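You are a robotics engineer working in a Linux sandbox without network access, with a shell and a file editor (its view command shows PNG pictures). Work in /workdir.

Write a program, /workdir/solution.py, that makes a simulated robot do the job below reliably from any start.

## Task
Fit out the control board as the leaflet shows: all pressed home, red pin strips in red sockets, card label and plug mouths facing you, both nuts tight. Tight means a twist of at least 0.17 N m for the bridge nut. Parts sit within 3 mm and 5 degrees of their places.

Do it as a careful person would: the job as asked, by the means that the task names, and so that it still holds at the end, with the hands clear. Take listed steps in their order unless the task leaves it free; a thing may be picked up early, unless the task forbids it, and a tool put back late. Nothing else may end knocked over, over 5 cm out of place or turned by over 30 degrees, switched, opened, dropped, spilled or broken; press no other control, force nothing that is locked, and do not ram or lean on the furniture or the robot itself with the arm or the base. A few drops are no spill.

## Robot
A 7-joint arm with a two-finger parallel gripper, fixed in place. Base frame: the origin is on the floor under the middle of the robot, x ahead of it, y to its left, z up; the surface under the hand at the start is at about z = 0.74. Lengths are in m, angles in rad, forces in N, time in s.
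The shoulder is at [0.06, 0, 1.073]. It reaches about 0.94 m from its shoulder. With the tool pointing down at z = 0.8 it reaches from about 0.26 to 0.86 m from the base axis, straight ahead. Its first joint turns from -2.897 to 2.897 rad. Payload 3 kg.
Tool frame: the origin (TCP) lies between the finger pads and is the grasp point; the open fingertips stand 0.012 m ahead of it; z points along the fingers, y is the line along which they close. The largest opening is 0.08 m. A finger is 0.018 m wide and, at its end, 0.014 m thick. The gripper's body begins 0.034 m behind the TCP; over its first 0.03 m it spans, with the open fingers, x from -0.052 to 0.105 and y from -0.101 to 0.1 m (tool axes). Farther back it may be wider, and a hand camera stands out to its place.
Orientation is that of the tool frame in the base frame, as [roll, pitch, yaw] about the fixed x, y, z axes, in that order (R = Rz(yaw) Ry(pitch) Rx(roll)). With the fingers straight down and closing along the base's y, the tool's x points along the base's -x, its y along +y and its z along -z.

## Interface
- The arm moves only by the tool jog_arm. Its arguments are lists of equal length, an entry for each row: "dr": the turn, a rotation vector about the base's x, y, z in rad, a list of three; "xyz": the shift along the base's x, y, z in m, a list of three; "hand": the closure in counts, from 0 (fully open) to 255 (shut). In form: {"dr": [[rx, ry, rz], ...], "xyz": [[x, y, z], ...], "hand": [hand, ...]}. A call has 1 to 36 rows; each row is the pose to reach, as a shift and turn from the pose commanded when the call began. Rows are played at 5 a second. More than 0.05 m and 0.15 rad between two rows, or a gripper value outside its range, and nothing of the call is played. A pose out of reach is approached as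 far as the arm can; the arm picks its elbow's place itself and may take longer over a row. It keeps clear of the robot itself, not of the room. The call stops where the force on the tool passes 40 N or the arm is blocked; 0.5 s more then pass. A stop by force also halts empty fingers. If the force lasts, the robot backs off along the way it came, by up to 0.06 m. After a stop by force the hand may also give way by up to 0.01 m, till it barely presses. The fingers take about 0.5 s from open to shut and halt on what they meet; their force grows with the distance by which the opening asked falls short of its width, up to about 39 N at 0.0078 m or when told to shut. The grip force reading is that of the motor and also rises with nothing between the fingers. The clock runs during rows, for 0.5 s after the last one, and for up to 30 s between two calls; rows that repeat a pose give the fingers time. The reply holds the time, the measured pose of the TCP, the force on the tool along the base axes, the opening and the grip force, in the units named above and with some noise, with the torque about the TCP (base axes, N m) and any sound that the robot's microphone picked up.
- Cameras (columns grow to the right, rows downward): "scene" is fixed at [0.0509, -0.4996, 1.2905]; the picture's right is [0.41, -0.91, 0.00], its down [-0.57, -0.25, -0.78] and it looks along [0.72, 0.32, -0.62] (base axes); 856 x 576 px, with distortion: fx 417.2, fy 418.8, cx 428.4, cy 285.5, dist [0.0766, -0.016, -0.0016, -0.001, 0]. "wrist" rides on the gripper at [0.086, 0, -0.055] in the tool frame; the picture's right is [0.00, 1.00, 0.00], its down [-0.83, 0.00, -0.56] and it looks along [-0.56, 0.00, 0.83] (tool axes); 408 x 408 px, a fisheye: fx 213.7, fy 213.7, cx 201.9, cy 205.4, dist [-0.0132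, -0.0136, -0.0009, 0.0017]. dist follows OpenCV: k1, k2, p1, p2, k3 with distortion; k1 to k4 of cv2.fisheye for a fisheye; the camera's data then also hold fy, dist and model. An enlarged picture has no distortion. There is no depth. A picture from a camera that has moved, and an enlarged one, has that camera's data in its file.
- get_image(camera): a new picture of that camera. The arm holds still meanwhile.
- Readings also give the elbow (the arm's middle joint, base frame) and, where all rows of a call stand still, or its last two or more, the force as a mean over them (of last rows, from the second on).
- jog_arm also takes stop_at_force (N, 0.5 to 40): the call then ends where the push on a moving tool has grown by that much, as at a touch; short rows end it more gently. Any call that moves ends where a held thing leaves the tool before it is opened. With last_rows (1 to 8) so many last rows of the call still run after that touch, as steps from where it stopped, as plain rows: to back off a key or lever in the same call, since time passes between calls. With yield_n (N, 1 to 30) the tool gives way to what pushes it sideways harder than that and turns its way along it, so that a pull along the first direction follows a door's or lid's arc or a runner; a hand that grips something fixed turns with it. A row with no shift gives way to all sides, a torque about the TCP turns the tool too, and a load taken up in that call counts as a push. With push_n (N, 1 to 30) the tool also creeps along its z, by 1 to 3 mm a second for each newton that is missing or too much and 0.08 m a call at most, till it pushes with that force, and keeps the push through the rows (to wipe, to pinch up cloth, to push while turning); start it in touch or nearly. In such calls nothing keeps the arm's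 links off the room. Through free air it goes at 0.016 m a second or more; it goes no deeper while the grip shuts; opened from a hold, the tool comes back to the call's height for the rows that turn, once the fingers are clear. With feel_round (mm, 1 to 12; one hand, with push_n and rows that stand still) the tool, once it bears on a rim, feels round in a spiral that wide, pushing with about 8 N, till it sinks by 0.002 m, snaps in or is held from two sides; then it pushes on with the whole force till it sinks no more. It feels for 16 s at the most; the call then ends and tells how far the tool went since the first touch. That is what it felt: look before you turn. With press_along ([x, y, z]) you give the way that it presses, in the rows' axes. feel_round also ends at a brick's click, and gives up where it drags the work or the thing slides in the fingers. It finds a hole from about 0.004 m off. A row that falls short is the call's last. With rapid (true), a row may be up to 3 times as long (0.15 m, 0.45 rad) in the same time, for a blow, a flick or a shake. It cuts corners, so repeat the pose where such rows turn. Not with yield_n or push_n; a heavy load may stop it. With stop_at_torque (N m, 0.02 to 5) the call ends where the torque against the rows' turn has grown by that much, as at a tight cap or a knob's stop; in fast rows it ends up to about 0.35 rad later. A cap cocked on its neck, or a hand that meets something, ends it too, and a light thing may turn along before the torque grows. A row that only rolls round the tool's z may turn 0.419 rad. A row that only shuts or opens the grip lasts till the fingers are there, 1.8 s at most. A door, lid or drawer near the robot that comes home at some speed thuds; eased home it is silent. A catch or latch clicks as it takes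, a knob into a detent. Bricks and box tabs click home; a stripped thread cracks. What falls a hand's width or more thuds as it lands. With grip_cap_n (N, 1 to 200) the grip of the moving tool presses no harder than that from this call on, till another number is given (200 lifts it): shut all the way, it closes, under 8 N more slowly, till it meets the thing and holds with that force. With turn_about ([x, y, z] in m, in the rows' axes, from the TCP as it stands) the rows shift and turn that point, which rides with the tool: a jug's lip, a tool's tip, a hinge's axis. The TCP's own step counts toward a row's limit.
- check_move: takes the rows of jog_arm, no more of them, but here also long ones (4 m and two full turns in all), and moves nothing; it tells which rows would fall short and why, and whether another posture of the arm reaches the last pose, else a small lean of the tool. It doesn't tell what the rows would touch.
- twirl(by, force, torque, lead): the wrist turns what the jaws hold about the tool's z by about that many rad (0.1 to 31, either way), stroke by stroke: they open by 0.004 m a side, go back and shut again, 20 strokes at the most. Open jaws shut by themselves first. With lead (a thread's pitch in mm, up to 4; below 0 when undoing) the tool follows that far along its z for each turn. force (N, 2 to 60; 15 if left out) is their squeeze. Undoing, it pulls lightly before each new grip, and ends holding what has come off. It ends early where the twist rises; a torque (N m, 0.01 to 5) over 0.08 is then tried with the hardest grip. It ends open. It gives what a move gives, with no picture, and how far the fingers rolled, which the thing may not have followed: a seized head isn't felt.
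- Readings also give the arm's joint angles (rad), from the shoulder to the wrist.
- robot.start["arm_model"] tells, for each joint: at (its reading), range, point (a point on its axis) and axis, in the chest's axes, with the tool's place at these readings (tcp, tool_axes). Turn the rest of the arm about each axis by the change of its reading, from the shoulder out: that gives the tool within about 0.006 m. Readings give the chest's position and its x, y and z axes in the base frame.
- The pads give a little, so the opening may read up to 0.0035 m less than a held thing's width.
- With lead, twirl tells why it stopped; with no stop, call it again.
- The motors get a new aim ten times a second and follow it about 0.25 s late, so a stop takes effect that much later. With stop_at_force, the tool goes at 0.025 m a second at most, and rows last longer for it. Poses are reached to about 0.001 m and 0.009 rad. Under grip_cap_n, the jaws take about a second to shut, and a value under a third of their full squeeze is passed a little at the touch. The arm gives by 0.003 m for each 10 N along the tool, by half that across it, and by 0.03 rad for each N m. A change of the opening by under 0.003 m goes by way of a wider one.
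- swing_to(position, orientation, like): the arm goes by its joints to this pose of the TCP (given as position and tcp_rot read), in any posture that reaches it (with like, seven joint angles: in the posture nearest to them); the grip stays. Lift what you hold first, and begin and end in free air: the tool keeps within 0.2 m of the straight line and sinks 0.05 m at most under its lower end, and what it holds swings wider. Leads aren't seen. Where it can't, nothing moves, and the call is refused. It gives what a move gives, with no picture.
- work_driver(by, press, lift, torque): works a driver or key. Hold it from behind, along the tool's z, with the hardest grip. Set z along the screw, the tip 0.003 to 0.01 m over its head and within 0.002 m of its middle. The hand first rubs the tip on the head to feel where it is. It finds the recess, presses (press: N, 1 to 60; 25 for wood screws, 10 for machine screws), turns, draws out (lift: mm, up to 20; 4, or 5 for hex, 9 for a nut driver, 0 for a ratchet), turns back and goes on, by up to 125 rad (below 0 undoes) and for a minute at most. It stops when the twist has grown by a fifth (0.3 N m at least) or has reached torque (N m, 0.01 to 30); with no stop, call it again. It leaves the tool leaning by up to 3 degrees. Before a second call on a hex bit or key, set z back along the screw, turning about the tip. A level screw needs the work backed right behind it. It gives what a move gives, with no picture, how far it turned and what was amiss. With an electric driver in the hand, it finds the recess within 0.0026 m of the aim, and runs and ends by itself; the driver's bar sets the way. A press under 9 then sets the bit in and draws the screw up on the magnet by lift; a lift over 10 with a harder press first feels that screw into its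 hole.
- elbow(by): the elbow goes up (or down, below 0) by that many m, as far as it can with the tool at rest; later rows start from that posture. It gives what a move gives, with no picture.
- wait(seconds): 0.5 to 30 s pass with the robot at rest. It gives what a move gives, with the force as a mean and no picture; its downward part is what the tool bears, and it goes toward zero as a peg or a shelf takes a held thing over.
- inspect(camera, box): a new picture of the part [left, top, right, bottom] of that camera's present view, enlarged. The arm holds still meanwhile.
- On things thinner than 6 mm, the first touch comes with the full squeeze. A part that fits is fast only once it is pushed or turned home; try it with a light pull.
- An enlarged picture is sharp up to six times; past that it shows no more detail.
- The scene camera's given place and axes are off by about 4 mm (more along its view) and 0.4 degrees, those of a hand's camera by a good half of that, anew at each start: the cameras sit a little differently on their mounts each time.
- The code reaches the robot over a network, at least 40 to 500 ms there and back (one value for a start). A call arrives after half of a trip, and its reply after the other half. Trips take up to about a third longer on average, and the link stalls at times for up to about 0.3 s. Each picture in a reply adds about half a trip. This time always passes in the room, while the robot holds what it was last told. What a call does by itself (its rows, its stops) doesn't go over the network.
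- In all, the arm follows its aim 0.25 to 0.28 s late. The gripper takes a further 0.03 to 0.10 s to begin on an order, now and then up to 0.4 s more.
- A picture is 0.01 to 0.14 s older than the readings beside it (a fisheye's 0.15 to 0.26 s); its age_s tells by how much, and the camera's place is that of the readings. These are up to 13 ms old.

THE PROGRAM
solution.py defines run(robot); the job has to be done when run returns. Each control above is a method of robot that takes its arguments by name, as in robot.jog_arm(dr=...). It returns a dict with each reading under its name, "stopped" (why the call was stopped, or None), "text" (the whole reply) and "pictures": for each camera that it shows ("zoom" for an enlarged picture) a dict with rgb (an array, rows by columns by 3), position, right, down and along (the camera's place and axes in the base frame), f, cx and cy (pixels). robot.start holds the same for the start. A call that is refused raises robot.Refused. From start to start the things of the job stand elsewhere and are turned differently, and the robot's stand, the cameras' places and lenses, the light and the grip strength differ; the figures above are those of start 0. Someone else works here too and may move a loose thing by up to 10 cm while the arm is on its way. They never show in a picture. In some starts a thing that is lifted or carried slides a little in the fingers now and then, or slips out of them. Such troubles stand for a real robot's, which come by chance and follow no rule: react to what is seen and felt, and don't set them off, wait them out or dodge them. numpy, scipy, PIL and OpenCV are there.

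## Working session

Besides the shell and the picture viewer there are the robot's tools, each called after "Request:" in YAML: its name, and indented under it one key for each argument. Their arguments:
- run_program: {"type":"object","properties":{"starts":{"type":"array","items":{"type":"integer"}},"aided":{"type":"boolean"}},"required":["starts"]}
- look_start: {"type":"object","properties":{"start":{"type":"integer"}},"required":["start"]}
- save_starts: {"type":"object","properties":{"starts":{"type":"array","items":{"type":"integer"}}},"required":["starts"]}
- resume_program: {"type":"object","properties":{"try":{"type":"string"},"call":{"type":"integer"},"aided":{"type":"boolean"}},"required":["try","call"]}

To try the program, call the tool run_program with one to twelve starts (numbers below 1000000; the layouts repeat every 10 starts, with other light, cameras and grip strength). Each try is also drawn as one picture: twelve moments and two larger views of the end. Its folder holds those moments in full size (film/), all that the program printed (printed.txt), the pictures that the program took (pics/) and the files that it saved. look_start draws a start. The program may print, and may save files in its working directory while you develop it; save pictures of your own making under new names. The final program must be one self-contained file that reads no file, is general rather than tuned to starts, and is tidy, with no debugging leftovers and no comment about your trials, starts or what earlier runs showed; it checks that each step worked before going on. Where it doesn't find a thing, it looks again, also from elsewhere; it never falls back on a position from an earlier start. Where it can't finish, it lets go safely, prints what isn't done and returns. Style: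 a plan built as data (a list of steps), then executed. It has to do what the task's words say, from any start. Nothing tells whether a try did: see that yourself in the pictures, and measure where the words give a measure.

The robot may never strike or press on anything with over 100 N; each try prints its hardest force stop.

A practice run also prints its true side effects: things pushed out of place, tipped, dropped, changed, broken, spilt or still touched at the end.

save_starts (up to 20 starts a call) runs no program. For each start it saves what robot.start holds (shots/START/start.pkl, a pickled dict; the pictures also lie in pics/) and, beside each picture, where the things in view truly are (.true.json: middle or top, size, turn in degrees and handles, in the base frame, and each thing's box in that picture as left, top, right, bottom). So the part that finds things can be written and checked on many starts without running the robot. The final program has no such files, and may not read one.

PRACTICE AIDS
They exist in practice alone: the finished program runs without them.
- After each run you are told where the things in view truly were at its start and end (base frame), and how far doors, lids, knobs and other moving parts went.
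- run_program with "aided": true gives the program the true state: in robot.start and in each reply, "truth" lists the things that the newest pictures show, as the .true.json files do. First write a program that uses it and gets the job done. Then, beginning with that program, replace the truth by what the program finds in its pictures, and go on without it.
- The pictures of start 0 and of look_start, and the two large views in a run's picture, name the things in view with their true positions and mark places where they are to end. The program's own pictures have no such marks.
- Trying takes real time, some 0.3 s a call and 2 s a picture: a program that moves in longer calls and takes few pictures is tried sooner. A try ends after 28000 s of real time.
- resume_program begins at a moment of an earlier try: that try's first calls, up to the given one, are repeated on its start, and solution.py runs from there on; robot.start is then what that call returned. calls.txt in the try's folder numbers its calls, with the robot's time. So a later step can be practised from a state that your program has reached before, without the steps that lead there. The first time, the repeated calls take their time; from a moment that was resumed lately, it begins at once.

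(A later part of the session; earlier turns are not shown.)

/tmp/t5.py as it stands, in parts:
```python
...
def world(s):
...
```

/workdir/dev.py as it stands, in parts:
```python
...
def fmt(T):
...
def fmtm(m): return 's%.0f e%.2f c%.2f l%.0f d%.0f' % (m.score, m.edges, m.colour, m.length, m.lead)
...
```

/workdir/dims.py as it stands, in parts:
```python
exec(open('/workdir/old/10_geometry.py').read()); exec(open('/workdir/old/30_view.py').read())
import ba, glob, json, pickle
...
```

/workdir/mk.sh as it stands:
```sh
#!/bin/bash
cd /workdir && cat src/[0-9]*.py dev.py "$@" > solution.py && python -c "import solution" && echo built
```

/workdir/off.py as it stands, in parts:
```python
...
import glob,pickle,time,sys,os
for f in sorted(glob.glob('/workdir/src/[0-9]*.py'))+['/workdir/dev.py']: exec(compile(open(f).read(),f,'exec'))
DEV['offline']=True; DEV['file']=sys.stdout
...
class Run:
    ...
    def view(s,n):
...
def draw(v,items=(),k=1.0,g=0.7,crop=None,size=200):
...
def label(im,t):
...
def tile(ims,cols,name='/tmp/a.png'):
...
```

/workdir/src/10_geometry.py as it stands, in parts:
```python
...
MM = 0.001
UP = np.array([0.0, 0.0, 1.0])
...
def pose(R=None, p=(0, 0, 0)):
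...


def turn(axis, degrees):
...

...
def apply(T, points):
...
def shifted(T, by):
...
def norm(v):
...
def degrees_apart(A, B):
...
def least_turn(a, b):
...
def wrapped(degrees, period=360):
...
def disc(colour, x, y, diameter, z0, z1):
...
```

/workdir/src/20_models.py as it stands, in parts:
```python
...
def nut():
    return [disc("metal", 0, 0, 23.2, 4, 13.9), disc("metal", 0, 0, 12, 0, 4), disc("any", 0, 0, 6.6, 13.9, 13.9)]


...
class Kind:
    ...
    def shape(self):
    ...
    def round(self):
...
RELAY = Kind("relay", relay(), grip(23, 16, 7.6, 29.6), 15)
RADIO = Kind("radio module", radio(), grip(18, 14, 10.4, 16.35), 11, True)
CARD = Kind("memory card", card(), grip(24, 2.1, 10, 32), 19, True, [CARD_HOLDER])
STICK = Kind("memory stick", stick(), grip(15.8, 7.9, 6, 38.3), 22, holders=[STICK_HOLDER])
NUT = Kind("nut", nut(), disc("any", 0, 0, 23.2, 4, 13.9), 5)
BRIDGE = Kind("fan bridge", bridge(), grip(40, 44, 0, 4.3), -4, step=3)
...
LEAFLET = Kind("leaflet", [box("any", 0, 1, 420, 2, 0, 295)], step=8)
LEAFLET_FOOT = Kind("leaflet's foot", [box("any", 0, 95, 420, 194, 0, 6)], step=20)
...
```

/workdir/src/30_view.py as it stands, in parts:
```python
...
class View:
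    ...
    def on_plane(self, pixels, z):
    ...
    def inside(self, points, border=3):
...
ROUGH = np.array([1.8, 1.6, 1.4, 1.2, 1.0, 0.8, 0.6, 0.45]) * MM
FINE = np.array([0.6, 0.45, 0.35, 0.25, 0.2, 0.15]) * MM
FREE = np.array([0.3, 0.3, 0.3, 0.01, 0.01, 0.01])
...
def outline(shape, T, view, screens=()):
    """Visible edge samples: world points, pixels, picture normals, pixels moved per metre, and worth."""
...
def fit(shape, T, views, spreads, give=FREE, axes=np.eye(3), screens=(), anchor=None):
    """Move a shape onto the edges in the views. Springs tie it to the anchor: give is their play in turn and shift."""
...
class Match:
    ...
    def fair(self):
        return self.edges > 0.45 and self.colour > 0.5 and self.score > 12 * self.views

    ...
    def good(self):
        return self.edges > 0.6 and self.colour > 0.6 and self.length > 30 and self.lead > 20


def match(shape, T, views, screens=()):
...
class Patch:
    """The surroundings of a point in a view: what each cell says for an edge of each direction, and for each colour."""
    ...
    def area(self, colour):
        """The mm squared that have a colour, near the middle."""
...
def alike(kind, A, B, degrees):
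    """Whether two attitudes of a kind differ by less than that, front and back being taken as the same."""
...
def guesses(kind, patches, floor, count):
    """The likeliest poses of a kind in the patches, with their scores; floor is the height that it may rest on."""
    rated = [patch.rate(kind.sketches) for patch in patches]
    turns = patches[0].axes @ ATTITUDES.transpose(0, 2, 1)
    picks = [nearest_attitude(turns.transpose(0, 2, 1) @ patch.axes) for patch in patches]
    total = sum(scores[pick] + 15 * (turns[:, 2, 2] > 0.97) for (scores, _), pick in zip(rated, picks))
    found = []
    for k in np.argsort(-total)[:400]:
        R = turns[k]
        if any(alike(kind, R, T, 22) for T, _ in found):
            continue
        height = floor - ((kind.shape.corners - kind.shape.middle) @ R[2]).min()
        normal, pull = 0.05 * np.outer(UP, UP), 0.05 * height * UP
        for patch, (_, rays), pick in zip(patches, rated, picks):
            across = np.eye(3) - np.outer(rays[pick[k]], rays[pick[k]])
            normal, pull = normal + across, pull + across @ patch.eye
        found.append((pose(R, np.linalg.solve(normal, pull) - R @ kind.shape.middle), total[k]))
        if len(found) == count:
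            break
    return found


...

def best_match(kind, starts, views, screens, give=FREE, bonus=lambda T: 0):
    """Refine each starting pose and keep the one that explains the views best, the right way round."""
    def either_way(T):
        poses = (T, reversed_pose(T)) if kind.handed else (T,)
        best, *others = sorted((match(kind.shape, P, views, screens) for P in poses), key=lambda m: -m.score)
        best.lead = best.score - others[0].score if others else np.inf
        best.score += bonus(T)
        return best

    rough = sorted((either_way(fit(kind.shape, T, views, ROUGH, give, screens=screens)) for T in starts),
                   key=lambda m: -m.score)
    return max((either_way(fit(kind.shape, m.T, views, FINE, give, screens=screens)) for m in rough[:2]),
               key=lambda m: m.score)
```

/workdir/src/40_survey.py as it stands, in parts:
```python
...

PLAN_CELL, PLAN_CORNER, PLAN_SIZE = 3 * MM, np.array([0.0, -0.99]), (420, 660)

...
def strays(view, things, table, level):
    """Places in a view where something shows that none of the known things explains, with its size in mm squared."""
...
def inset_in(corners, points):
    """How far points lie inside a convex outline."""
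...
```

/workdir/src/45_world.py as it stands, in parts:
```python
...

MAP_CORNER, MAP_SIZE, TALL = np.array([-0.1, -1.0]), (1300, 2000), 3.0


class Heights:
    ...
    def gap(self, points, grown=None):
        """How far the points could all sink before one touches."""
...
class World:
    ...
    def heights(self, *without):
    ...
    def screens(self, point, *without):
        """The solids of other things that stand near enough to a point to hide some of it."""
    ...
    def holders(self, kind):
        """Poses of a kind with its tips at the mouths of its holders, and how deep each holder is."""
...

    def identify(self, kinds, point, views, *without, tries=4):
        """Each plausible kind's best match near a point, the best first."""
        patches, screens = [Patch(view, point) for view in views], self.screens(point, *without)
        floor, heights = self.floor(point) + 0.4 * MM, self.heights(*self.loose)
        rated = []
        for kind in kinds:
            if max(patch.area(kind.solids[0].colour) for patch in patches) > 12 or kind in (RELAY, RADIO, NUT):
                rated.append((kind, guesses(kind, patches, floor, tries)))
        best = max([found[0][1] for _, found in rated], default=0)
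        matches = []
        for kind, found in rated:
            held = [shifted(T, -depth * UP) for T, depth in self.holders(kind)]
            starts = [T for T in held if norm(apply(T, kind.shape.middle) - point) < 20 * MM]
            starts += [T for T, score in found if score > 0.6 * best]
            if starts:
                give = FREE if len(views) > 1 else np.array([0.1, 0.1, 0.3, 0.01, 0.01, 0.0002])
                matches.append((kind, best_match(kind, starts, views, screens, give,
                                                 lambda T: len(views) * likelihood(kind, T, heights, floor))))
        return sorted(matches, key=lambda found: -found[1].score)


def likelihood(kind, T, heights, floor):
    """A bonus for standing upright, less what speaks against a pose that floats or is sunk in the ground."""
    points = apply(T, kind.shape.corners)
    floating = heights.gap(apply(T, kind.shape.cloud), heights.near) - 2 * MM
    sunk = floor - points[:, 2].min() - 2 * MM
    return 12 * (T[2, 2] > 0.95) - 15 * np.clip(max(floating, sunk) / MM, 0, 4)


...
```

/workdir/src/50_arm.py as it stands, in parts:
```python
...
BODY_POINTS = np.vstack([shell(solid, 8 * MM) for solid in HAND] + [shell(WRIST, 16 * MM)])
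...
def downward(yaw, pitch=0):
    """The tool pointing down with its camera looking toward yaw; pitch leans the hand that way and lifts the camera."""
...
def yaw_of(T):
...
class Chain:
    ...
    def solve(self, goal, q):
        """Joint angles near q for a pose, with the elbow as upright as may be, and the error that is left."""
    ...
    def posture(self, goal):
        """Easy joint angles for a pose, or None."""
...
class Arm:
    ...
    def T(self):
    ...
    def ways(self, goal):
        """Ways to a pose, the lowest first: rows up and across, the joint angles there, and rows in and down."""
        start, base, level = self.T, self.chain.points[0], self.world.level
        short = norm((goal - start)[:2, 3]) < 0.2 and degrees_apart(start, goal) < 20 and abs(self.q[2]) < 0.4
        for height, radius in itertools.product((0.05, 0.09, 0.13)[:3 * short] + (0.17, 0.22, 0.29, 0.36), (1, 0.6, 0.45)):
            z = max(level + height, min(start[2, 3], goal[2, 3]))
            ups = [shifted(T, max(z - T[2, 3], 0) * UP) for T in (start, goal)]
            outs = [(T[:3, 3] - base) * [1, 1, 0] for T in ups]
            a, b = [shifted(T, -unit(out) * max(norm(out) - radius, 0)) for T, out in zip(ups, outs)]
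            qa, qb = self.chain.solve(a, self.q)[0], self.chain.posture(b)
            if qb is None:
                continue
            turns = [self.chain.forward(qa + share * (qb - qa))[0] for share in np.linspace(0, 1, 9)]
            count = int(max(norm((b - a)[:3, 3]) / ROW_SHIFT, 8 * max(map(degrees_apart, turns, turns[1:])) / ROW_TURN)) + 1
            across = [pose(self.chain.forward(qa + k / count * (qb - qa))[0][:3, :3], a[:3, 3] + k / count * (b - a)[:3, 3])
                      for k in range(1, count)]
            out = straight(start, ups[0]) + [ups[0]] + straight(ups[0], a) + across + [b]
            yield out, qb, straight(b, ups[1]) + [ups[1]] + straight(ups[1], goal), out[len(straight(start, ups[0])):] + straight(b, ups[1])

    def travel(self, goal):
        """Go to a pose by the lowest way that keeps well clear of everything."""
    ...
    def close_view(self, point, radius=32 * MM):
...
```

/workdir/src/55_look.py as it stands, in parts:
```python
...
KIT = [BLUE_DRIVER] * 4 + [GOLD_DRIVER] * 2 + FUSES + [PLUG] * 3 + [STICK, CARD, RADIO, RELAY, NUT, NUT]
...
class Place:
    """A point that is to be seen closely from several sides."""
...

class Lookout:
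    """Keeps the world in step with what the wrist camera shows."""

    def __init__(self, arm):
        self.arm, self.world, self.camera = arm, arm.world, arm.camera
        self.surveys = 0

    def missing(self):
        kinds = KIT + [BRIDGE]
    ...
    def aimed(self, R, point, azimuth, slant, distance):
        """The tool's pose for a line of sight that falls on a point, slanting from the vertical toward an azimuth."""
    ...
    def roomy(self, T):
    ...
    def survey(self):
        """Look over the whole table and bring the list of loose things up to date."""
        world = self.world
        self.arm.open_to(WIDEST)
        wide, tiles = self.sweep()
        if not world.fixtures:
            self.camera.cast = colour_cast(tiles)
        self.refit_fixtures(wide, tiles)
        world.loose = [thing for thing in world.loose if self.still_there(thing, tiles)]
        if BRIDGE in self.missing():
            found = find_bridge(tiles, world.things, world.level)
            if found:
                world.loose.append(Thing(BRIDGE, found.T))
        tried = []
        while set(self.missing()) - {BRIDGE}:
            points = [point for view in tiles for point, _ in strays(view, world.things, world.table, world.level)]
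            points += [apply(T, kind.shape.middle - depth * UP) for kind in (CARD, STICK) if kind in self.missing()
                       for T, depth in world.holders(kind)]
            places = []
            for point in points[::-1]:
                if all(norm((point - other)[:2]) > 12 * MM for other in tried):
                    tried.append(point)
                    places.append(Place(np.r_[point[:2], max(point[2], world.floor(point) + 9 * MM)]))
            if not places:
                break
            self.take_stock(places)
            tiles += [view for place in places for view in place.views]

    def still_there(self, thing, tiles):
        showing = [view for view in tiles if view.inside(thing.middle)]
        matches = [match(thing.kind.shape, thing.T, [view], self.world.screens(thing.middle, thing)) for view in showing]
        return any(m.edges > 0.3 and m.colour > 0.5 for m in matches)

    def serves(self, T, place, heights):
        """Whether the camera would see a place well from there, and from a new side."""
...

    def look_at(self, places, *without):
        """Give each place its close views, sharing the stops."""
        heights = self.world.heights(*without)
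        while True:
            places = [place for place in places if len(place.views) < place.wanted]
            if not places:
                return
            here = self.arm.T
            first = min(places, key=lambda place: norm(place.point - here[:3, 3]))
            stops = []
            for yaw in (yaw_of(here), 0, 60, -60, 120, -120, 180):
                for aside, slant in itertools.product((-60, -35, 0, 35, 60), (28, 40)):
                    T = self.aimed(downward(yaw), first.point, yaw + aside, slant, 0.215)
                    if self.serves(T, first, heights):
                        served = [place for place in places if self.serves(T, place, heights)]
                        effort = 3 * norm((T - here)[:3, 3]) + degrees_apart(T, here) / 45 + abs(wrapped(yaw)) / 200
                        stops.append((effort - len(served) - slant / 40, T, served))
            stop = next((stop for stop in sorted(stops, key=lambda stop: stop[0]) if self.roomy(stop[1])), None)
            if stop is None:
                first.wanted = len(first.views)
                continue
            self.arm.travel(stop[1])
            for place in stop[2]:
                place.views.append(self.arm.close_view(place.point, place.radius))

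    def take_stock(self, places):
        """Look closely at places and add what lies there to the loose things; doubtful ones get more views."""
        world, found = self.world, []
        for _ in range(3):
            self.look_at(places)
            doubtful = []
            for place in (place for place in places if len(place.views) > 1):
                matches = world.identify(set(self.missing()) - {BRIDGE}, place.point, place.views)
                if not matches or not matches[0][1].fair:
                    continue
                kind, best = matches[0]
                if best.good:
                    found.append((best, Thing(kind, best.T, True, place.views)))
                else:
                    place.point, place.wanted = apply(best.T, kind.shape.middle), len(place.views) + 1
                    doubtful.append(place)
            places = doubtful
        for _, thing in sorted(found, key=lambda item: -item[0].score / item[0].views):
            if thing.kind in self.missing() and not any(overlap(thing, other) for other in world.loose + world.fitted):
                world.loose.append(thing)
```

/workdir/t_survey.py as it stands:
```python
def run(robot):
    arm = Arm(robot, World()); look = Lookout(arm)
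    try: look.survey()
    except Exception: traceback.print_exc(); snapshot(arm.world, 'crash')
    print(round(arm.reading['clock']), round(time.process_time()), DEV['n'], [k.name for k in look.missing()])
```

```bash
cd /workdir && cut -c1-210 runs/018_start0/log.txt; cat > /tmp/v1.py <<'E'
exec(open('/workdir/off.py').read())
r=Run(sys.argv[1]); ims=[]
for t in r.world.loose:
    for v in t.views[:2]: ims.append(label(draw(v,[(t.kind.shape,t.T)],crop=(t.middle,.024),size=150),t.kind.name[:12]+' %d'%v.n))
tile(ims,10)
E
python /tmp/v1.py 018
```

```text
  21.3   1.5 p10 swing [ 0.07 -0.   -0.07  0.   -0.   -0.    0.  ]
  40.9   2.1 p21 swing [-0.01  0.    0.02 -0.01 -0.01  0.01  0.  ]
  42.1   2.3 p24 swept 1
  81.4  16.5 p30 travel (627.7 17.2 158.4|180.0 -30.0 -10.0) err 0.7 [-0.41 -0.02  0.33 -0.1  -0.68  0.09  0.56]
  93.8  16.6 p32 swing [ 0.   -0.   -0.01  0.    0.   -0.    0.01]
 102.0  20.3 p36 calibrated [ 3.6 -0.5 -1.   0.1  0.6  2.2 -3.4] (655.5 12.2 -0.5|-0.0 0.0 -86.3)
 149.9  27.9 p60 swing [ 0.01  0.   -0.01 -0.    0.    0.01  0.  ]
 176.5  28.9 p74 swing [-0.01 -0.    0.02 -0.   -0.01  0.    0.01]
 222.3  33.9 p93 identify [ 581. -375.   24.] [61, 66] memory stick s226 e0.85 c0.90 l163 dinf (580.9 -374.8 5.1|-0.6 0.3 -85.8); nut s113 e0.05 c0.92 l266 dinf ;
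 222.3  36.5 p93 identify [ 580. -317.   19.] [62, 67] memory card s302 e0.96 c0.85 l315 d161 (580.6 -317.2 4.4|-4.0 -1.3 -91.7); nut s80 e0.39 c0.74 l186 dinf ;
 222.3  38.9 p93 identify [864. 286.  10.] [83, 85] gold driver s397 e0.90 c0.83 l615 d50 (865.6 286.8 0.3|0.1 -0.3 -120.6);
 222.3  40.6 p93 identify [ 719. -144.   10.] [57, 75] yellow fuse s217 e0.88 c0.88 l259 dinf (715.7 -141.5 2.6|89.9 -1.2 51.8); gold driver s-156 e0.33 c0.67 l630 d1 ;
 222.3  41.9 p93 identify [ 851. -248.   10.] [76, 77] plug s313 e0.93 c0.90 l269 d81 (851.0 -254.8 0.5|-1.2 0.3 130.7);
 222.3  43.7 p93 identify [ 729. -457.   10.] [68, 71] blue fuse s224 e0.87 c0.91 l260 dinf (742.7 -469.9 2.6|-89.3 -0.2 78.2); blue driver s-81 e0.45 c0.74 l611 d3 ;
 222.3  45.0 p93 identify [ 594. -373.   12.] [63, 69] memory stick s225 e0.84 c0.90 l163 dinf (580.9 -374.7 5.3|-0.5 0.3 -85.8); nut s166 e0.09 c1.00 l257 dinf ;
 222.3  46.1 p93 identify [ 550. -486.   10.] [72, 74] plug s318 e0.97 c0.89 l297 d64 (549.3 -486.1 0.5|0.0 -0.5 134.9);
 222.3  47.8 p93 identify [ 723. -468.   10.] [70, 73] blue fuse s221 e0.86 c0.92 l260 dinf (742.8 -469.9 2.4|-89.4 -0.4 78.2); blue driver s-83 e0.45 c0.69 l625 d2 ;
 222.3  48.8 p93 identify [ 448. -193.   10.] [43, 51] nut s112 e0.22 c0.84 l285 dinf (443.3 -199.5 15.7|143.4 58.3 9.8); radio module s-108 e0.38 c0.63 l407 d1 ;
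 222.3  49.9 p93 identify [ 436. -212.   10.] [44, 58] relay s180 e0.85 c0.58 l271 dinf (440.8 -205.5 1.3|0.9 -0.6 68.2); nut s42 e0.26 c0.91 l285 dinf ;
 222.3  50.9 p93 identify [ 484. -223.   10.] [45, 52] nut s217 e0.58 c0.86 l282 dinf (489.2 -214.7 15.5|141.8 29.6 4.7);
 222.3  52.7 p93 identify [482.  18.  10.] [37, 46] blue driver s455 e0.91 c0.96 l665 d53 (473.2 19.7 0.3|-0.8 0.2 152.1);
 222.3  53.9 p93 identify [520.  99.  10.] [38, 78] radio module s393 e0.91 c0.89 l447 d14 (522.9 100.1 0.4|-0.6 -0.5 -158.9);
 222.3  55.6 p93 identify [643. 217.  12.] [79, 81] blue driver s370 e0.76 c0.93 l690 d41 (632.5 209.1 3.9|-3.9 -7.7 168.3);
 222.3  57.4 p93 identify [627. 204.  12.] [80, 82] blue driver s410 e0.82 c0.94 l688 d45 (633.7 208.4 4.5|-3.0 -1.5 166.7);
 222.3  58.2 p93 identify [ 488. -211.   10.] [47, 53] nut s214 e0.57 c0.86 l281 dinf (489.0 -214.6 15.5|142.0 -29.9 -57.7);
 222.3  59.2 p93 identify [484. -29.  10.] [39, 48] red fuse s281 e0.94 c0.98 l297 dinf (476.1 -38.3 2.2|88.8 -0.3 151.5);
 222.3  60.2 p93 identify [ 532. -109.   10.] [40, 54] nut s230 e0.87 c0.76 l226 dinf (534.7 -110.7 -0.6|-0.1 -0.0 -20.6);
 222.3  61.6 p93 identify [ 550. -203.   12.] [59, 64] plug s338 e0.92 c0.94 l302 d76 (556.0 -204.8 4.8|-0.3 -0.0 89.7); nut s105 e0.26 c0.96 l215 dinf ;
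 222.3  63.6 p93 identify [ 566. -214.   12.] [60, 65] plug s337 e0.92 c0.94 l301 d75 (556.0 -204.7 4.9|-0.2 -0.2 89.7); relay s57 e0.33 c0.67 l388 dinf ;
 222.3  65.4 p93 identify [435. 241.  10.] [86, 90] gold driver s447 e0.91 c0.86 l693 d66 (433.2 237.2 0.6|-0.7 0.4 88.9);
 222.3  67.8 p93 identify [420. 219.  10.] [87, 91] gold driver s152 e0.58 c0.67 l651 d31 (433.0 234.3 1.7|-0.1 -12.7 87.2); blue driver s-3 e0.45 c0.65 l700 d10 ;
 222.3  69.5 p93 identify [406. 198.  10.] [88, 92] blue driver s486 e0.89 c0.99 l689 d69 (410.1 199.1 0.7|-0.2 -0.2 -41.3);
 222.3  70.4 p93 identify [ 461. -214.   10.] [49, 55] nut s13 e0.30 c0.74 l226 dinf (454.7 -209.0 11.9|-13.7 65.3 154.0);
 222.3  72.2 p93 identify [471.  10.  10.] [41, 50] blue driver s450 e0.91 c0.94 l666 d40 (473.1 19.6 0.4|-0.7 0.1 152.0);
 222.3  73.1 p93 identify [ 519. -111.   10.] [42, 56] nut s226 e0.84 c0.75 l231 dinf (534.7 -110.7 -0.6|-0.1 0.1 35.7);
 222.3  74.8 p93 identify [402. 209.  10.] [89, 93] blue driver s485 e0.89 c0.99 l689 d69 (410.2 199.2 0.8|-0.1 -0.1 -41.3);
 259.2  74.9 p93 swing [-0.   -0.    0.    0.   -0.   -0.    0.01]
 272.9  75.1 p95 swing [ 0.03 -0.   -0.04  0.   -0.02 -0.    0.02]
 274.5  77.4 p98 identify [ 441. -206.   16.] [44, 58, 96] relay s297 e0.86 c0.61 l404 dinf (441.0 -205.7 0.9|-0.7 -0.9 68.9); nut s62 e0.24 c0.92 l430 dinf ;
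 274.5  78.9 p98 identify [ 487. -219.   11.] [45, 52, 97] nut s380 e0.90 c0.79 l341 dinf (485.8 -220.6 -0.3|0.1 0.2 -30.8); radio module s-23 e0.25 c0.65 l697 d6 ;
 274.5  80.9 p98 identify [523. 100.   9.] [38, 78, 95] radio module s602 e0.92 c0.89 l676 d31 (523.0 100.0 0.4|-0.1 -0.3 -158.9);
 274.5  82.4 p98 identify [ 487. -219.   11.] [47, 53, 98] nut s378 e0.90 c0.79 l341 dinf (485.8 -220.6 -0.4|0.1 0.1 -24.0); radio module s8 e0.27 c0.65 l680 d6 ;
 274.5  84.7 p98 identify [433. 232.  12.] [87, 91, 94] gold driver s658 e0.89 c0.86 l1041 d96 (433.1 237.3 0.5|-0.5 0.0 89.0);
 274.5  95.9 p98 surveyed; missing ['blue driver']
```

View /tmp/a.png

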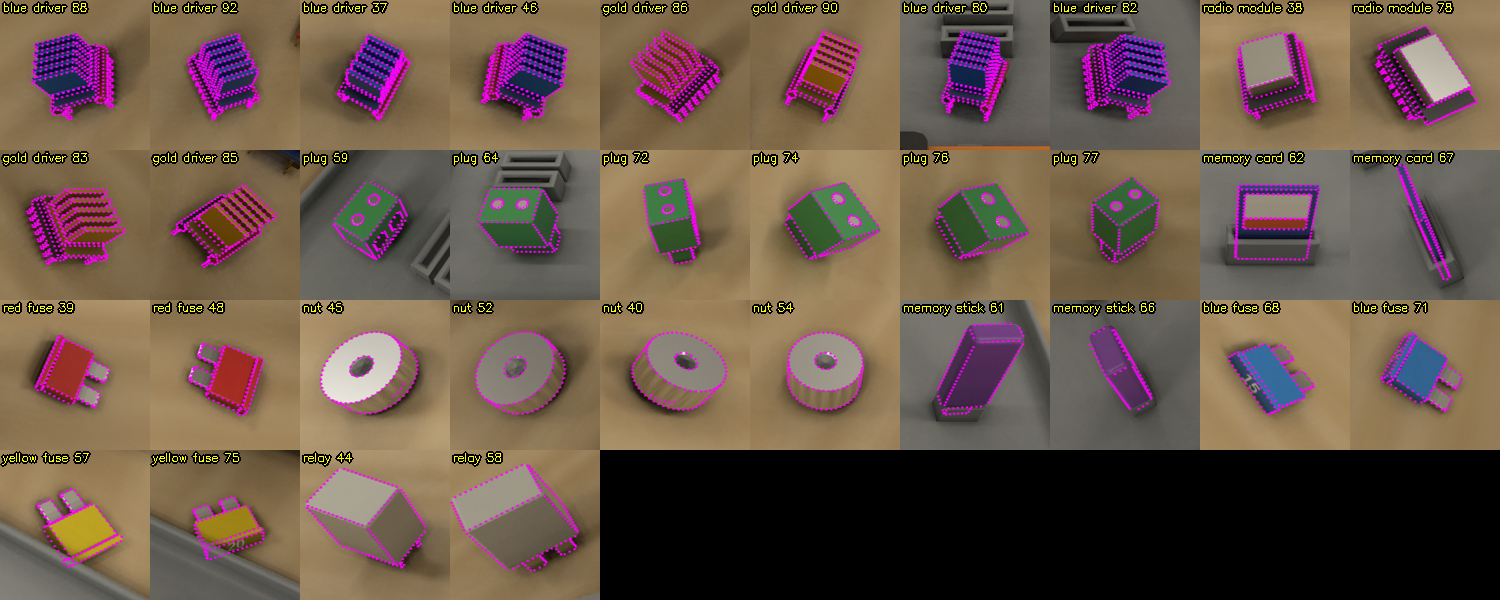

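```bash
cd /workdir && cat > /tmp/v2.py <<'E'
exec(open('/workdir/off.py').read())
r=Run('018'); W=r.world; P=np.array([.881,.336,.75]); ims=[]
for n in range(1,25):
    v=r.view(n)
    if v.rgb.shape[0]==408 and v.inside(P):
        print(n,v.f,v.f/norm(P-v.eye),inset_in(W.table,P),[np.round(p,3) for p,_ in strays(v,list(W.fixtures.values()),W.table,W.level)])
        ims.append(draw(v,[(t.kind.shape,t.T) for t in (W.fixtures[LEAFLET],W.fixtures[LEAFLET_FOOT])]))
print(W.table,[round(r.view(n).f) for n in range(1,25)])
t=[t for t in W.loose if abs(t.T[0,3]-.634)<.005][0]
ims+=[draw(v,crop=(t.middle,.022),size=408) for v in t.views]
tile(ims,4)
E
python /tmp/v2.py
```

```text
23 769.1757836888205 1433.1897787105818 0.14499978446949802 [array([0.882, 0.338, 0.75 ]), array([0.864, 0.286, 0.75 ])]
[[ 0.237      -0.68400001]
 [ 0.237       0.67799986]
 [ 1.02599978  0.67799986]
 [ 1.02599978 -0.68400001]] [199, 465, 433, 760, 725, 199, 449, 448, 749, 749, 199, 436, 469, 726, 761, 199, 737, 770, 199, 758, 754, 199, 769, 732]
```

```bash
cd /workdir && cat >> off.py <<'E'
class Fake:
    class Refused(Exception): pass
def fake_arm(r):
    a=Arm.__new__(Arm); a.robot=Fake(); a.world=r.world; a.reading=r.snap['reading']; a.chain=r.chain; a.camera=r.cam; a.asked=.08; a.load=None; return a
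E
cat > /tmp/v3.py <<'E'
exec(open('/workdir/off.py').read())
r=Run('018'); W=r.world; W.loose=[]; L=Lookout(fake_arm(r)); P=Place(np.array([.882,.338,.75])); h=W.heights()
print(r.view(84).eye, r.view(84).on_plane(np.array([204,204]),.75))
for yaw in (0,60,-60):
  for aside,slant in itertools.product((-60,-35,0,35,60),(28,40)):
    T=L.aimed(downward(yaw),P.point,yaw+aside,slant,.215)
    print(yaw,aside,slant,np.round(T[:3,3],2),L.serves(T,P,h),'%.3f'%h.gap(apply(T,L.arm.outline()),h.far),L.arm.chain.posture(T) is not None,end=' | ')
  print()
E
python /tmp/v3.py
```

```text
[0.72521129 0.28794248 0.91272145] [0.88564212 0.33683348 0.75      ]
0 -60 28 [0.92 0.43 0.88] True 0.121 False | 0 -60 40 [0.9  0.46 0.86] True 0.095 False | 0 -35 28 [0.88 0.4  0.88] True 0.121 False | 0 -35 40 [0.85 0.42 0.86] True 0.095 False | 0 0 28 [0.87 0.34 0.88] True -0.009 False | 0 0 40 [0.83 0.34 0.86] True 0.031 False | 0 35 28 [0.88 0.28 0.88] True -0.070 False | 0 35 40 [0.85 0.26 0.86] True -0.057 False | 0 60 28 [0.92 0.25 0.88] True -0.129 False | 0 60 40 [0.9  0.22 0.86] True -0.122 False | 
60 -60 28 [0.82 0.41 0.88] True 0.112 False | 60 -60 40 [0.79 0.41 0.86] True 0.087 False | 60 -35 28 [0.83 0.37 0.88] True 0.110 False | 60 -35 40 [0.8  0.35 0.86] True 0.083 False | 60 0 28 [0.87 0.32 0.88] True -0.014 False | 60 0 40 [0.86 0.29 0.86] True -0.126 False | 60 35 28 [0.93 0.31 0.88] True -2.094 False | 60 35 40 [0.94 0.27 0.86] True -2.141 False | 60 60 28 [0.98 0.32 0.88] True -2.140 False | 60 60 40 [0.99 0.29 0.86] True -2.165 False | 
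-60 -60 28 [0.97 0.35 0.88] True -2.140 False | -60 -60 40 [0.99 0.38 0.86] True -2.165 False | -60 -35 28 [0.93 0.36 0.88] True -2.094 False | -60 -35 40 [0.94 0.4  0.86] True -2.137 False | -60 0 28 [0.87 0.35 0.88] True 0.121 False | -60 0 40 [0.86 0.38 0.86] True 0.095 False | -60 35 28 [0.83 0.31 0.88] True 0.110 False | -60 35 40 [0.8  0.32 0.86] True 0.083 False | -60 60 28 [0.82 0.26 0.88] True 0.042 False | -60 60 40 [0.79 0.26 0.86] True 0.083 True | 
```

View /tmp/a.png

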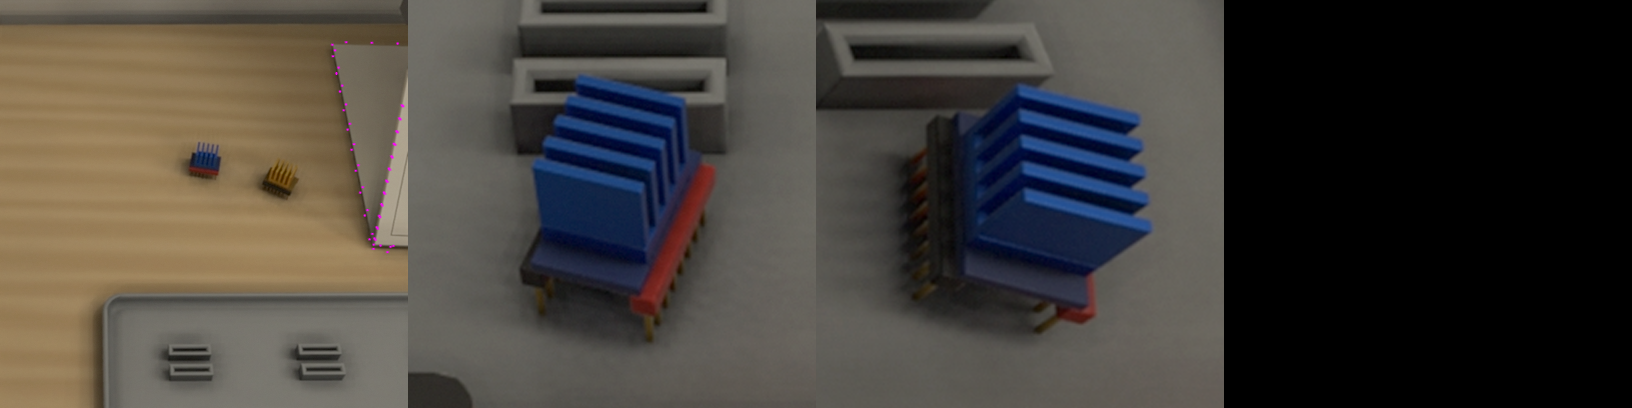

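```bash
cd /workdir && cat > /tmp/v4.py <<'E'
exec(open('/workdir/off.py').read())
r=Run('018'); W=r.world
t=[t for t in W.loose if abs(t.T[0,3]-.634)<.005][0]; sh=t.kind.shape; S=W.screens(t.middle,t)
for V in (t.views,[r.view(79),r.view(81)]):
  T=t.T
  for k in range(4):
    T=fit(sh,T,V,np.r_[ROUGH[4:],FINE],screens=S); print(fmt(T),fmtm(match(sh,T,V,S)))
  for d in (-5,5):
    T=fit(sh,t.T@pose(turn('z',d)),V,FINE,screens=S); print(d,fmt(T),fmtm(match(sh,T,V,S)))
    T=fit(sh,T,V,FINE,screens=S); print(d,fmt(T),fmtm(match(sh,T,V,S)))
E
python /tmp/v4.py
```

```text
(633.9 207.5 4.4|-0.7 -0.7 163.4) s446 e0.88 c0.98 l697 dinf
(633.9 207.2 4.4|0.0 -0.3 162.6) s455 e0.89 c0.99 l701 dinf
(633.9 207.2 4.4|0.0 -0.2 162.6) s455 e0.89 c0.99 l701 dinf
(633.9 207.2 4.4|0.0 -0.2 162.6) s455 e0.89 c0.99 l701 dinf
-5 (633.9 207.3 4.4|-0.2 -0.3 162.6) s452 e0.88 c0.99 l701 dinf
-5 (633.9 207.2 4.4|0.0 -0.2 162.6) s455 e0.89 c0.99 l701 dinf
5 (633.6 208.9 4.6|-4.7 -1.6 169.0) s355 e0.78 c0.94 l685 dinf
5 (633.7 208.7 4.7|-4.0 -1.0 167.6) s371 e0.80 c0.94 l687 dinf
(633.8 207.4 4.5|-0.4 -0.6 163.1) s453 e0.89 c0.99 l699 dinf
(633.8 207.2 4.5|0.0 -0.2 162.6) s458 e0.89 c0.99 l701 dinf
(633.8 207.2 4.5|0.0 -0.2 162.5) s457 e0.89 c0.99 l701 dinf
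(633.8 207.2 4.5|0.0 -0.2 162.5) s457 e0.89 c0.99 l701 dinf
-5 (633.9 207.4 4.5|-0.3 -0.4 162.7) s454 e0.89 c0.99 l700 dinf
-5 (633.8 207.2 4.5|0.0 -0.2 162.5) s457 e0.89 c0.99 l701 dinf
5 (633.5 208.8 4.7|-4.4 -1.7 168.8) s362 e0.78 c0.94 l684 dinf
5 (633.6 208.5 4.7|-3.3 -1.2 166.8) s381 e0.81 c0.94 l688 dinf
```

```bash
cd /workdir && python - <<'E'
def sub(f,a,b):
    f='/workdir/src/'+f; s=open(f).read(); assert a in s,(f,a); open(f,'w').write(s.replace(a,b))
sub('20_models.py','''disc("metal", 0, 0, 23.2, 4, 13.9), disc("metal", 0, 0, 12, 0, 4), disc("any", 0, 0, 6.6, 13.9, 13.9)''','''disc("metal", 0, 0, 23.2, 3.1, 13.1), disc("metal", 0, 0, 12, 0, 3.1), disc("any", 0, 0, 6.6, 13.1, 13.1)''')
sub('20_models.py','disc("any", 0, 0, 23.2, 4, 13.9), 5','disc("any", 0, 0, 23.2, 3.1, 13.1), 5')
sub('30_view.py','''    found = []
    for k in np.argsort(-total)[:400]:
        R = turns[k]
        if any(alike(kind, R, T, 22) for T, _ in found):
            continue
''','''    found, upright = [], np.argmax(total - 1e3 * (turns[:, 2, 2] < 0.97))
    for k in [upright, *np.argsort(-total)[:400]]:
        R = least_turn(turns[k, :, 2], UP) @ turns[k] if k == upright else turns[k]
        if any(alike(kind, R, T, 22) for T, _ in found):
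            continue
''')
sub('30_view.py','''        if len(found) == count:
''','''        if len(found) > count:
''')
sub('30_view.py','''"""The likeliest poses of a kind in the patches, with their scores; floor is the height that it may rest on."""''','''"""A kind's likeliest upright pose and a few others, with their scores; floor is the height that it may rest on."""''')
sub('30_view.py','''def best_match(''','''def polished(shape, T, views, screens, give=FREE):
    for _ in range(4):
        before, T = T, fit(shape, T, views, np.r_[ROUGH[4:], FINE], give, screens=screens)
        if norm(apply(T, shape.corners) - apply(before, shape.corners)).max() < 0.25 * MM:
            break
    return T


def best_match(''')
sub('30_view.py','''    return max((either_way(fit(kind.shape, m.T, views, FINE, give, screens=screens)) for m in rough[:2]),
               key=lambda m: m.score)''','''    close = [m for m in rough[:2] if m.score > 0.5 * rough[0].score > 0]
    return max([either_way(polished(kind.shape, m.T, views, screens, give)) for m in close] or rough, key=lambda m: m.score)''')
s=open('/workdir/src/45_world.py').read()
i=s.index('    def identify'); j=s.index('def likelihood')
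s=s[:i]+'''    def identify(self, kinds, point, views, *without):
        """Each plausible kind's best match near a point, the best first."""
        patches, screens = [Patch(view, point) for view in views], self.screens(point, *without)
        floor, heights = self.floor(point) + RESTING, self.heights(*self.loose)
        rated = [(kind, guesses(kind, patches, floor, 3)) for kind in kinds
                 if max(patch.area(kind.solids[0].colour) for patch in patches) > 12 or kind in (RELAY, RADIO, NUT)]
        best = max([score for _, found in rated for _, score in found], default=0)
        matches = []
        for kind, found in rated:
            held = [shifted(T, -depth * UP) for T, depth in self.holders(kind)]
            starts = [T for T in held if norm(apply(T, kind.shape.middle) - point) < 20 * MM]
            starts += [T for T, score in found if score > 0.55 * best]
            if starts:
                matches.append((kind, best_match(kind, starts, views, screens,
                                                 bonus=lambda T: len(views) * likelihood(kind, T, heights, floor))))
        return sorted(matches, key=lambda found: -found[1].score * found[1].edges)


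'''+s[j:]
s=s.replace("MAP_CORNER, MAP_SIZE, TALL = np.array([-0.1, -1.0]), (1300, 2000), 3.0\n","MAP_CORNER, MAP_SIZE, TALL = np.array([-0.1, -1.0]), (1300, 2000), 3.0\nRESTING = 0.4 * MM  # things rest this much above what bears them\n")
open('/workdir/src/45_world.py','w').write(s)
sub('50_arm.py','''            qa, qb = self.chain.solve(a, self.q)[0], self.chain.posture(b)
            if qb is None:
                continue
''','''            if not short and self.world.heights().gap(apply(b, BODY_POINTS), self.world.heights().far) < 0.09:
                continue
            qa, qb = self.chain.solve(a, self.q)[0], self.chain.posture(b)
            if qb is None:
                continue
''')
s=open('/workdir/src/55_look.py').read()
i=s.index('        tried = []\n'); j=s.index('    def still_there')
s=s[:i]+'''        tried = []
        while set(self.missing()) - {BRIDGE}:
            points = [point for view in tiles for point, _ in strays(view, world.things, world.table, world.level)]
            points = [np.r_[point[:2], world.floor(point) + 9 * MM] for point in points]
            points = [apply(T, kind.shape.middle - depth * UP) for kind in (CARD, STICK) if kind in self.missing()
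                      for T, depth in world.holders(kind)] + points
            points = merged([point for point in points if all(norm((point - other)[:2]) > 10 * MM for other in tried)])
            if not points:
                break
            tried += points
            places = [Place(point) for point in points]
            self.take_stock(places)
            tiles += [view for place in places for view in place.views]

'''+s[j:]
i=s.index('    def look_at'); j=s.index('    def take_stock')
s=s[:i]+'''    def vantage(self, place, places, heights):
        """A pose from which to see a place and as many of the others as may be, and the places that it serves."""
        here = self.arm.T
        for pitch, distance in ((0, 0.215), (-20, 0.24), (-35, 0.28), (20, 0.26)):
            stops = []
            for yaw in (yaw_of(here), 0, 60, -60, 120, -120, 180):
                for aside, slant in itertools.product((-60, -35, 0, 35, 60), (28, 40, 48)):
                    T = self.aimed(downward(yaw, pitch), place.point, yaw + aside, slant, distance)
                    if self.serves(T, place, heights):
                        served = [other for other in places if self.serves(T, other, heights)]
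                        effort = 3 * norm((T - here)[:3, 3]) + degrees_apart(T, here) / 45 + abs(wrapped(yaw)) / 200
                        stops.append((effort - len(served) + abs(slant - 42) / 20, T, served))
            for _, T, served in sorted(stops, key=lambda stop: stop[0]):
                if self.roomy(T):
                    return T, served
        return None, []

    def look_at(self, places, *without):
        """Give each place its close views, sharing the stops."""
        heights = self.world.heights(*without)
        while places := [place for place in places if len(place.views) < place.wanted]:
            first = min(places, key=lambda place: norm(place.point - self.arm.T[:3, 3]))
            stop, served = self.vantage(first, places, heights)
            if stop is None:
                first.wanted = len(first.views)
                continue
            self.arm.travel(stop)
            for place in served:
                place.views.append(self.arm.close_view(place.point, place.radius))

'''+s[j:]
s=s.replace('''class Lookout:''','''def merged(points, reach=19 * MM):
    """One point for each huddle of points."""
    huddles = []
    for point in points:
        near = next((huddle for huddle in huddles if norm((np.mean(huddle, 0) - point)[:2]) < reach), None)
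        if near is None:
            huddles.append([point])
        else:
            near.append(point)
    return [np.mean(huddle, 0) for huddle in huddles]


class Lookout:''')
s=s.replace('''            for place in (place for place in places if len(place.views) > 1):
''','''            for place in places:
                if len(place.views) < 2 or any(norm(thing.middle - place.point) < 12 * MM for _, thing in found):
                    continue
''')
open('/workdir/src/55_look.py','w').write(s)
E
cat > /tmp/v5.py <<'E'
exec(open('/workdir/off.py').read())
r=Run('018'); W=r.world; W.loose=[]
for p,v in (((484,-223,750),(45,52)),((488,-211,750),(47,53)),((643,217,752),(79,81)),((448,-193,750),(43,51)),((420,219,750),(87,91))):
    W.identify(set(KIT),np.array(p)*MM,[r.view(n) for n in v])
L=Lookout(fake_arm(r)); P=Place(np.array([.882,.338,.75]),[r.view(84)]); print(fmt(L.vantage(P,[P],W.heights())[0]),time.process_time())
E
python /tmp/v5.py; ./mk.sh t_survey.py
```

```text
   0.0   9.0 p0 identify [ 484. -223.   10.] [45, 52] nut s258 e0.92 c0.80 l220 dinf (485.8 -220.7 0.5|0.1 -0.2 30.7); radio module s-10 e0.29 c0.65 l475 d1 ;
   0.0  12.1 p0 identify [ 488. -211.   10.] [47, 53] nut s256 e0.91 c0.80 l222 dinf (485.9 -220.7 0.5|-0.1 -0.3 51.6); radio module s-7 e0.28 c0.64 l475 d2 ;
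   0.0  19.8 p0 identify [643. 217.  12.] [79, 81] blue driver s481 e0.89 c0.99 l701 d67 (633.8 207.3 4.5|-0.0 -0.4 162.7); memory card s56 e0.35 c0.62 l495 d133 ;
   0.0  23.6 p0 identify [ 448. -193.   10.] [43, 51] nut s83 e0.23 c0.81 l282 dinf (442.3 -201.4 14.5|-131.4 -22.0 154.3); radio module s-101 e0.39 c0.62 l464 d0 ;
   0.0  31.2 p0 identify [420. 219.  10.] [87, 91] gold driver s224 e0.65 c0.75 l656 d43 (433.2 237.3 1.2|-0.8 -16.7 88.5); blue driver s-9 e0.44 c0.66 l710 d8 ;
(813.4 457.1 200.6|180.0 35.0 180.0) 32.285053282
built
```

```bash
cd /workdir && python - <<'E'
def sub(f,a,b):
    f='/workdir/src/'+f; s=open(f).read(); assert a in s,(f,a); open(f,'w').write(s.replace(a,b))
sub('30_view.py','self.edges > 0.45 and self.colour > 0.5 and','self.edges > 0.45 and self.colour > 0.4 and')
sub('30_view.py','self.edges > 0.6 and self.colour > 0.6 and self.length > 30 and self.lead > 20','self.fair and self.edges > 0.75 and self.length > 60 and self.lead > 20')
sub('55_look.py','''        for _ in range(3):
            self.look_at(places)''','''        for last in (False, False, True):
            self.look_at(places)''')
sub('55_look.py','''                if best.good:''','''                if best.good or last and best.edges > 0.6 and best.lead > 10:''')
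E
./mk.sh t_survey.py
```

```text
built
```

Request:
run_program:
  starts: [11,12,13,14,15,16,17,18,19]

```text
start 11: the simulator could not run this start; take another

start 12: the simulator could not run this start; take another

start 13: the simulator could not run this start; take another

start 14: the program did not end by itself; ended at 188 s after 149 calls; force stops 0; side effects: none; picture: runs/019_start14/film.png
truly, at the start (base frame, m): control board middle [0.684, 0.05, 0.77], turned -90.0 degrees; fan bridge middle [0.546, 0.304, 0.76], turned -87.0 degrees; blue stepper driver middle [0.735, 0.231, 0.755], turned 53.0 degrees; blue stepper driver middle [0.867, 0.355, 0.751], turned 33.0 degrees; blue stepper driver middle [0.82, 0.323, 0.751], turned -42.0 degrees; blue stepper driver middle [0.703, 0.535, 0.751], turned 61.0 degrees; gold stepper driver middle [0.536, 0.11, 0.751], turned 139.0 degrees; gold stepper driver middle [0.687, 0.296, 0.755], turned -143.0 degrees; red fuse middle [0.731, -0.09, 0.742], turned 96.0 degrees; blue fuse middle [0.505, 0.011, 0.742], turned -122.0 degrees; yellow fuse middle [0.546, -0.055, 0.742], turned -34.0 degrees; terminal plug middle [0.438, -0.015, 0.751], turned 130.0 degrees; terminal plug middle [0.617, -0.143, 0.75], turned -92.0 degrees; terminal plug middle [0.678, -0.144, 0.755], turned -120.0 degrees; plug-in relay middle [0.648, -0.409, 0.748], turned -178.0 degrees; radio module middle [0.478, -0.39, 0.748], turned -71.0 degrees
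truly, at the end (base frame, m): control board middle [0.684, 0.05, 0.77], turned -90.0 degrees; fan bridge middle [0.546, 0.304, 0.76], turned -87.0 degrees; blue stepper driver middle [0.735, 0.231, 0.755], turned 53.0 degrees; blue stepper driver middle [0.867, 0.355, 0.751], turned 33.0 degrees; blue stepper driver middle [0.82, 0.323, 0.751], turned -42.0 degrees; blue stepper driver middle [0.703, 0.535, 0.751], turned 61.0 degrees; gold stepper driver middle [0.536, 0.11, 0.751], turned 139.0 degrees; gold stepper driver middle [0.687, 0.296, 0.755], turned -143.0 degrees; red fuse middle [0.731, -0.09, 0.742], turned 96.0 degrees; blue fuse middle [0.505, 0.011, 0.742], turned -122.0 degrees; yellow fuse middle [0.546, -0.055, 0.742], turned -34.0 degrees; terminal plug middle [0.438, -0.015, 0.751], turned 130.0 degrees; terminal plug middle [0.617, -0.143, 0.75], turned -92.0 degrees; terminal plug middle [0.678, -0.144, 0.755], turned -120.0 degrees; plug-in relay middle [0.648, -0.409, 0.748], turned -178.0 degrees; radio module middle [0.478, -0.39, 0.748], turned -71.0 degrees

start 15: the simulator could not run this start; take another

start 16: the simulator could not run this start; take another

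start 17: the simulator could not run this start; take another

start 18: the simulator could not run this start; take another

start 19: the simulator could not run this start; take another
```

```bash
cd /workdir; ls -d runs/019*; tail -3 runs/019_start14/log.txt | cut -c1-200; cat runs/019_start14/printed.txt; free -m; cat /sys/fs/cgroup/memory.max /sys/fs/cgroup/memory.events 2>/dev/null; dmesg 2>/dev/null | tail -8; ps aux --sort=-rss | head -8 | cut -c1-200
```

```text
runs/019_start11
runs/019_start12
runs/019_start13
runs/019_start14
runs/019_start15
runs/019_start16
runs/019_start17
runs/019_start18
runs/019_start19
 187.9  81.4 p90 identify [699. 290.  13.] [71, 77] gold driver s409 e0.84 c0.84 l708 d72 (686.7 296.5 5.2|-0.0 -0.1 -142.5); nut s142 e0.09 c0.96 l270 dinf ;
 187.9  86.6 p90 identify [701. 535.   9.] [82, 86] blue driver s408 e0.79 c0.95 l708 d52 (702.3 534.2 1.1|-1.2 5.6 58.2);
 187.9  92.2 p90 identify [714. 537.   9.] [83, 87] blue driver s471 e0.87 c0.97 l703 d56 (702.7 535.5 1.4|-0.5 0.5 60.2);
               total        used        free      shared  buff/cache   available
Mem:            3984         340        3610          13         262        3644
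Swap:              0           0           0
USER       PID %CPU %MEM    VSZ   RSS TTY      STAT START   TIME COMMAND
root         1  0.5  0.3  68232 14000 ?        S<Ll Dec21   1:10 /process_api --firecracker-init --addr 0.0.0.0:2024 --max-ws-buffer-size 32768 --block-local-connections --log-vsock-port 5002 --contro
agent    20810  100  0.1   7112  4240 ?        R    02:26   0:00 ps aux --sort=-rss
agent      448  0.0  0.0   6172  3468 ?        Ss   Dec21   0:00 bash /dev/fd/3
agent    20798  0.0  0.0   6172  3460 ?        S    02:26   0:00 bash /dev/fd/3
agent    20812  0.0  0.0   7696  3372 ?        S    02:26   0:00 cut -c1-200
agent    20811  0.0  0.0   7696  3224 ?        S    02:26   0:00 head -8
```

```bash
cd /workdir && sed -i 's/things\[::3\]/things[1::3]/' /tmp/m.py && python /tmp/m.py | cut -c1-600
```

```text
start 81 81 1.1 0.0
loaded 119 119 1.7 0.6
views 221 201 3.2 2.2
sketches 267 268 9.9 9.4
heights 302 302 10.0 9.6
   0.0  14.9 p0 identify [414. 196.  12.] [88, 92] blue driver s485 e0.89 c0.99 l689 d68 (410.2 199.2 0.7|-0.1 -0.1 -41.3);
   0.0  18.0 p0 identify [638. 205.  15.] [80, 82] blue driver s479 e0.89 c0.99 l701 d67 (633.9 207.2 4.4|0.0 -0.2 162.6);
   0.0  19.2 p0 identify [ 560. -208.   17.] [59, 64] plug s338 e0.92 c0.94 l302 d77 (556.0 -204.8 4.9|-0.3 -0.0 89.7);
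   0.0  21.2 p0 identify [ 586. -320.   20.] [62, 67] memory card s313 e0.98 c0.84 l338 d163 (581.1 -316.7 4.1|-3.5 0.0 -89.9);
   0.0  24.0 p0 identify [ 539. -114.    6.] [40, 54] nut s229 e0.86 c0.75 l227 dinf (534.7 -110.7 0.3|0.1 0.1 113.1); radio module s-72 e0.21 c0.63 l435 d5 ;
   0.0  26.4 p0 identify [ 727. -150.    3.] [57, 75] yellow fuse s218 e0.88 c0.89 l259 dinf (715.7 -141.5 2.6|89.8 -1.2 51.8); gold driver s-111 e0.42 c0.61 l555 d0 ;
identify 368 316 26.4 25.9
fixtures 380 370 45.3 43.9
<built-in method scipy 2.95/2.95; blocked 1.61/2.06; surface 1.10/1.49; edge_offsets 0.82/1.96; <remap> 0.81/0.81; edges_seen 0.59/2.01; <method 'reduce' of 'n 0.55/0.55; pixels 0.51/0.51; box_edges 0.39/0.42; apply 0.37/0.38; <built-in method numpy 0.33/0.33; eye 0.32/0.42; nearest_attitude 0.31/0.46; <built-in method numpy 0.31/0.31;
<filter2D> 8.93/8.93; blocked 1.59/1.83; pixels 1.05/1.05; edge_offsets 0.75/1.73; <remap> 0.67/0.67; <method 'reduce' of 'n 0.66/0.66; edges_seen 0.51/1.59; apply 0.30/0.30; <built-in method numpy 0.26/0.26; inside 0.23/1.38; outline 0.21/3.07; <method 'astype' of 'n 0.21/0.21; colour_plan 0.19/2.39; shows 0.14/2.38;
[array([0.45      , 0.        , 0.73945303]), array([ 0.4       , -0.3       ,  0.73945303]), array([0.4       , 0.3       , 0.73945303]), array([ 0.32      , -0.39      ,  0.73945303])]
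```

```bash
cd /workdir && sed -i 's/np.array(\[0.0, -0.99\]), (420, 660)/np.array([0.15, -0.84]), (330, 560)/' src/40_survey.py && rm -rf runs/019_* && ./mk.sh t_survey.py
```

```text
built
```

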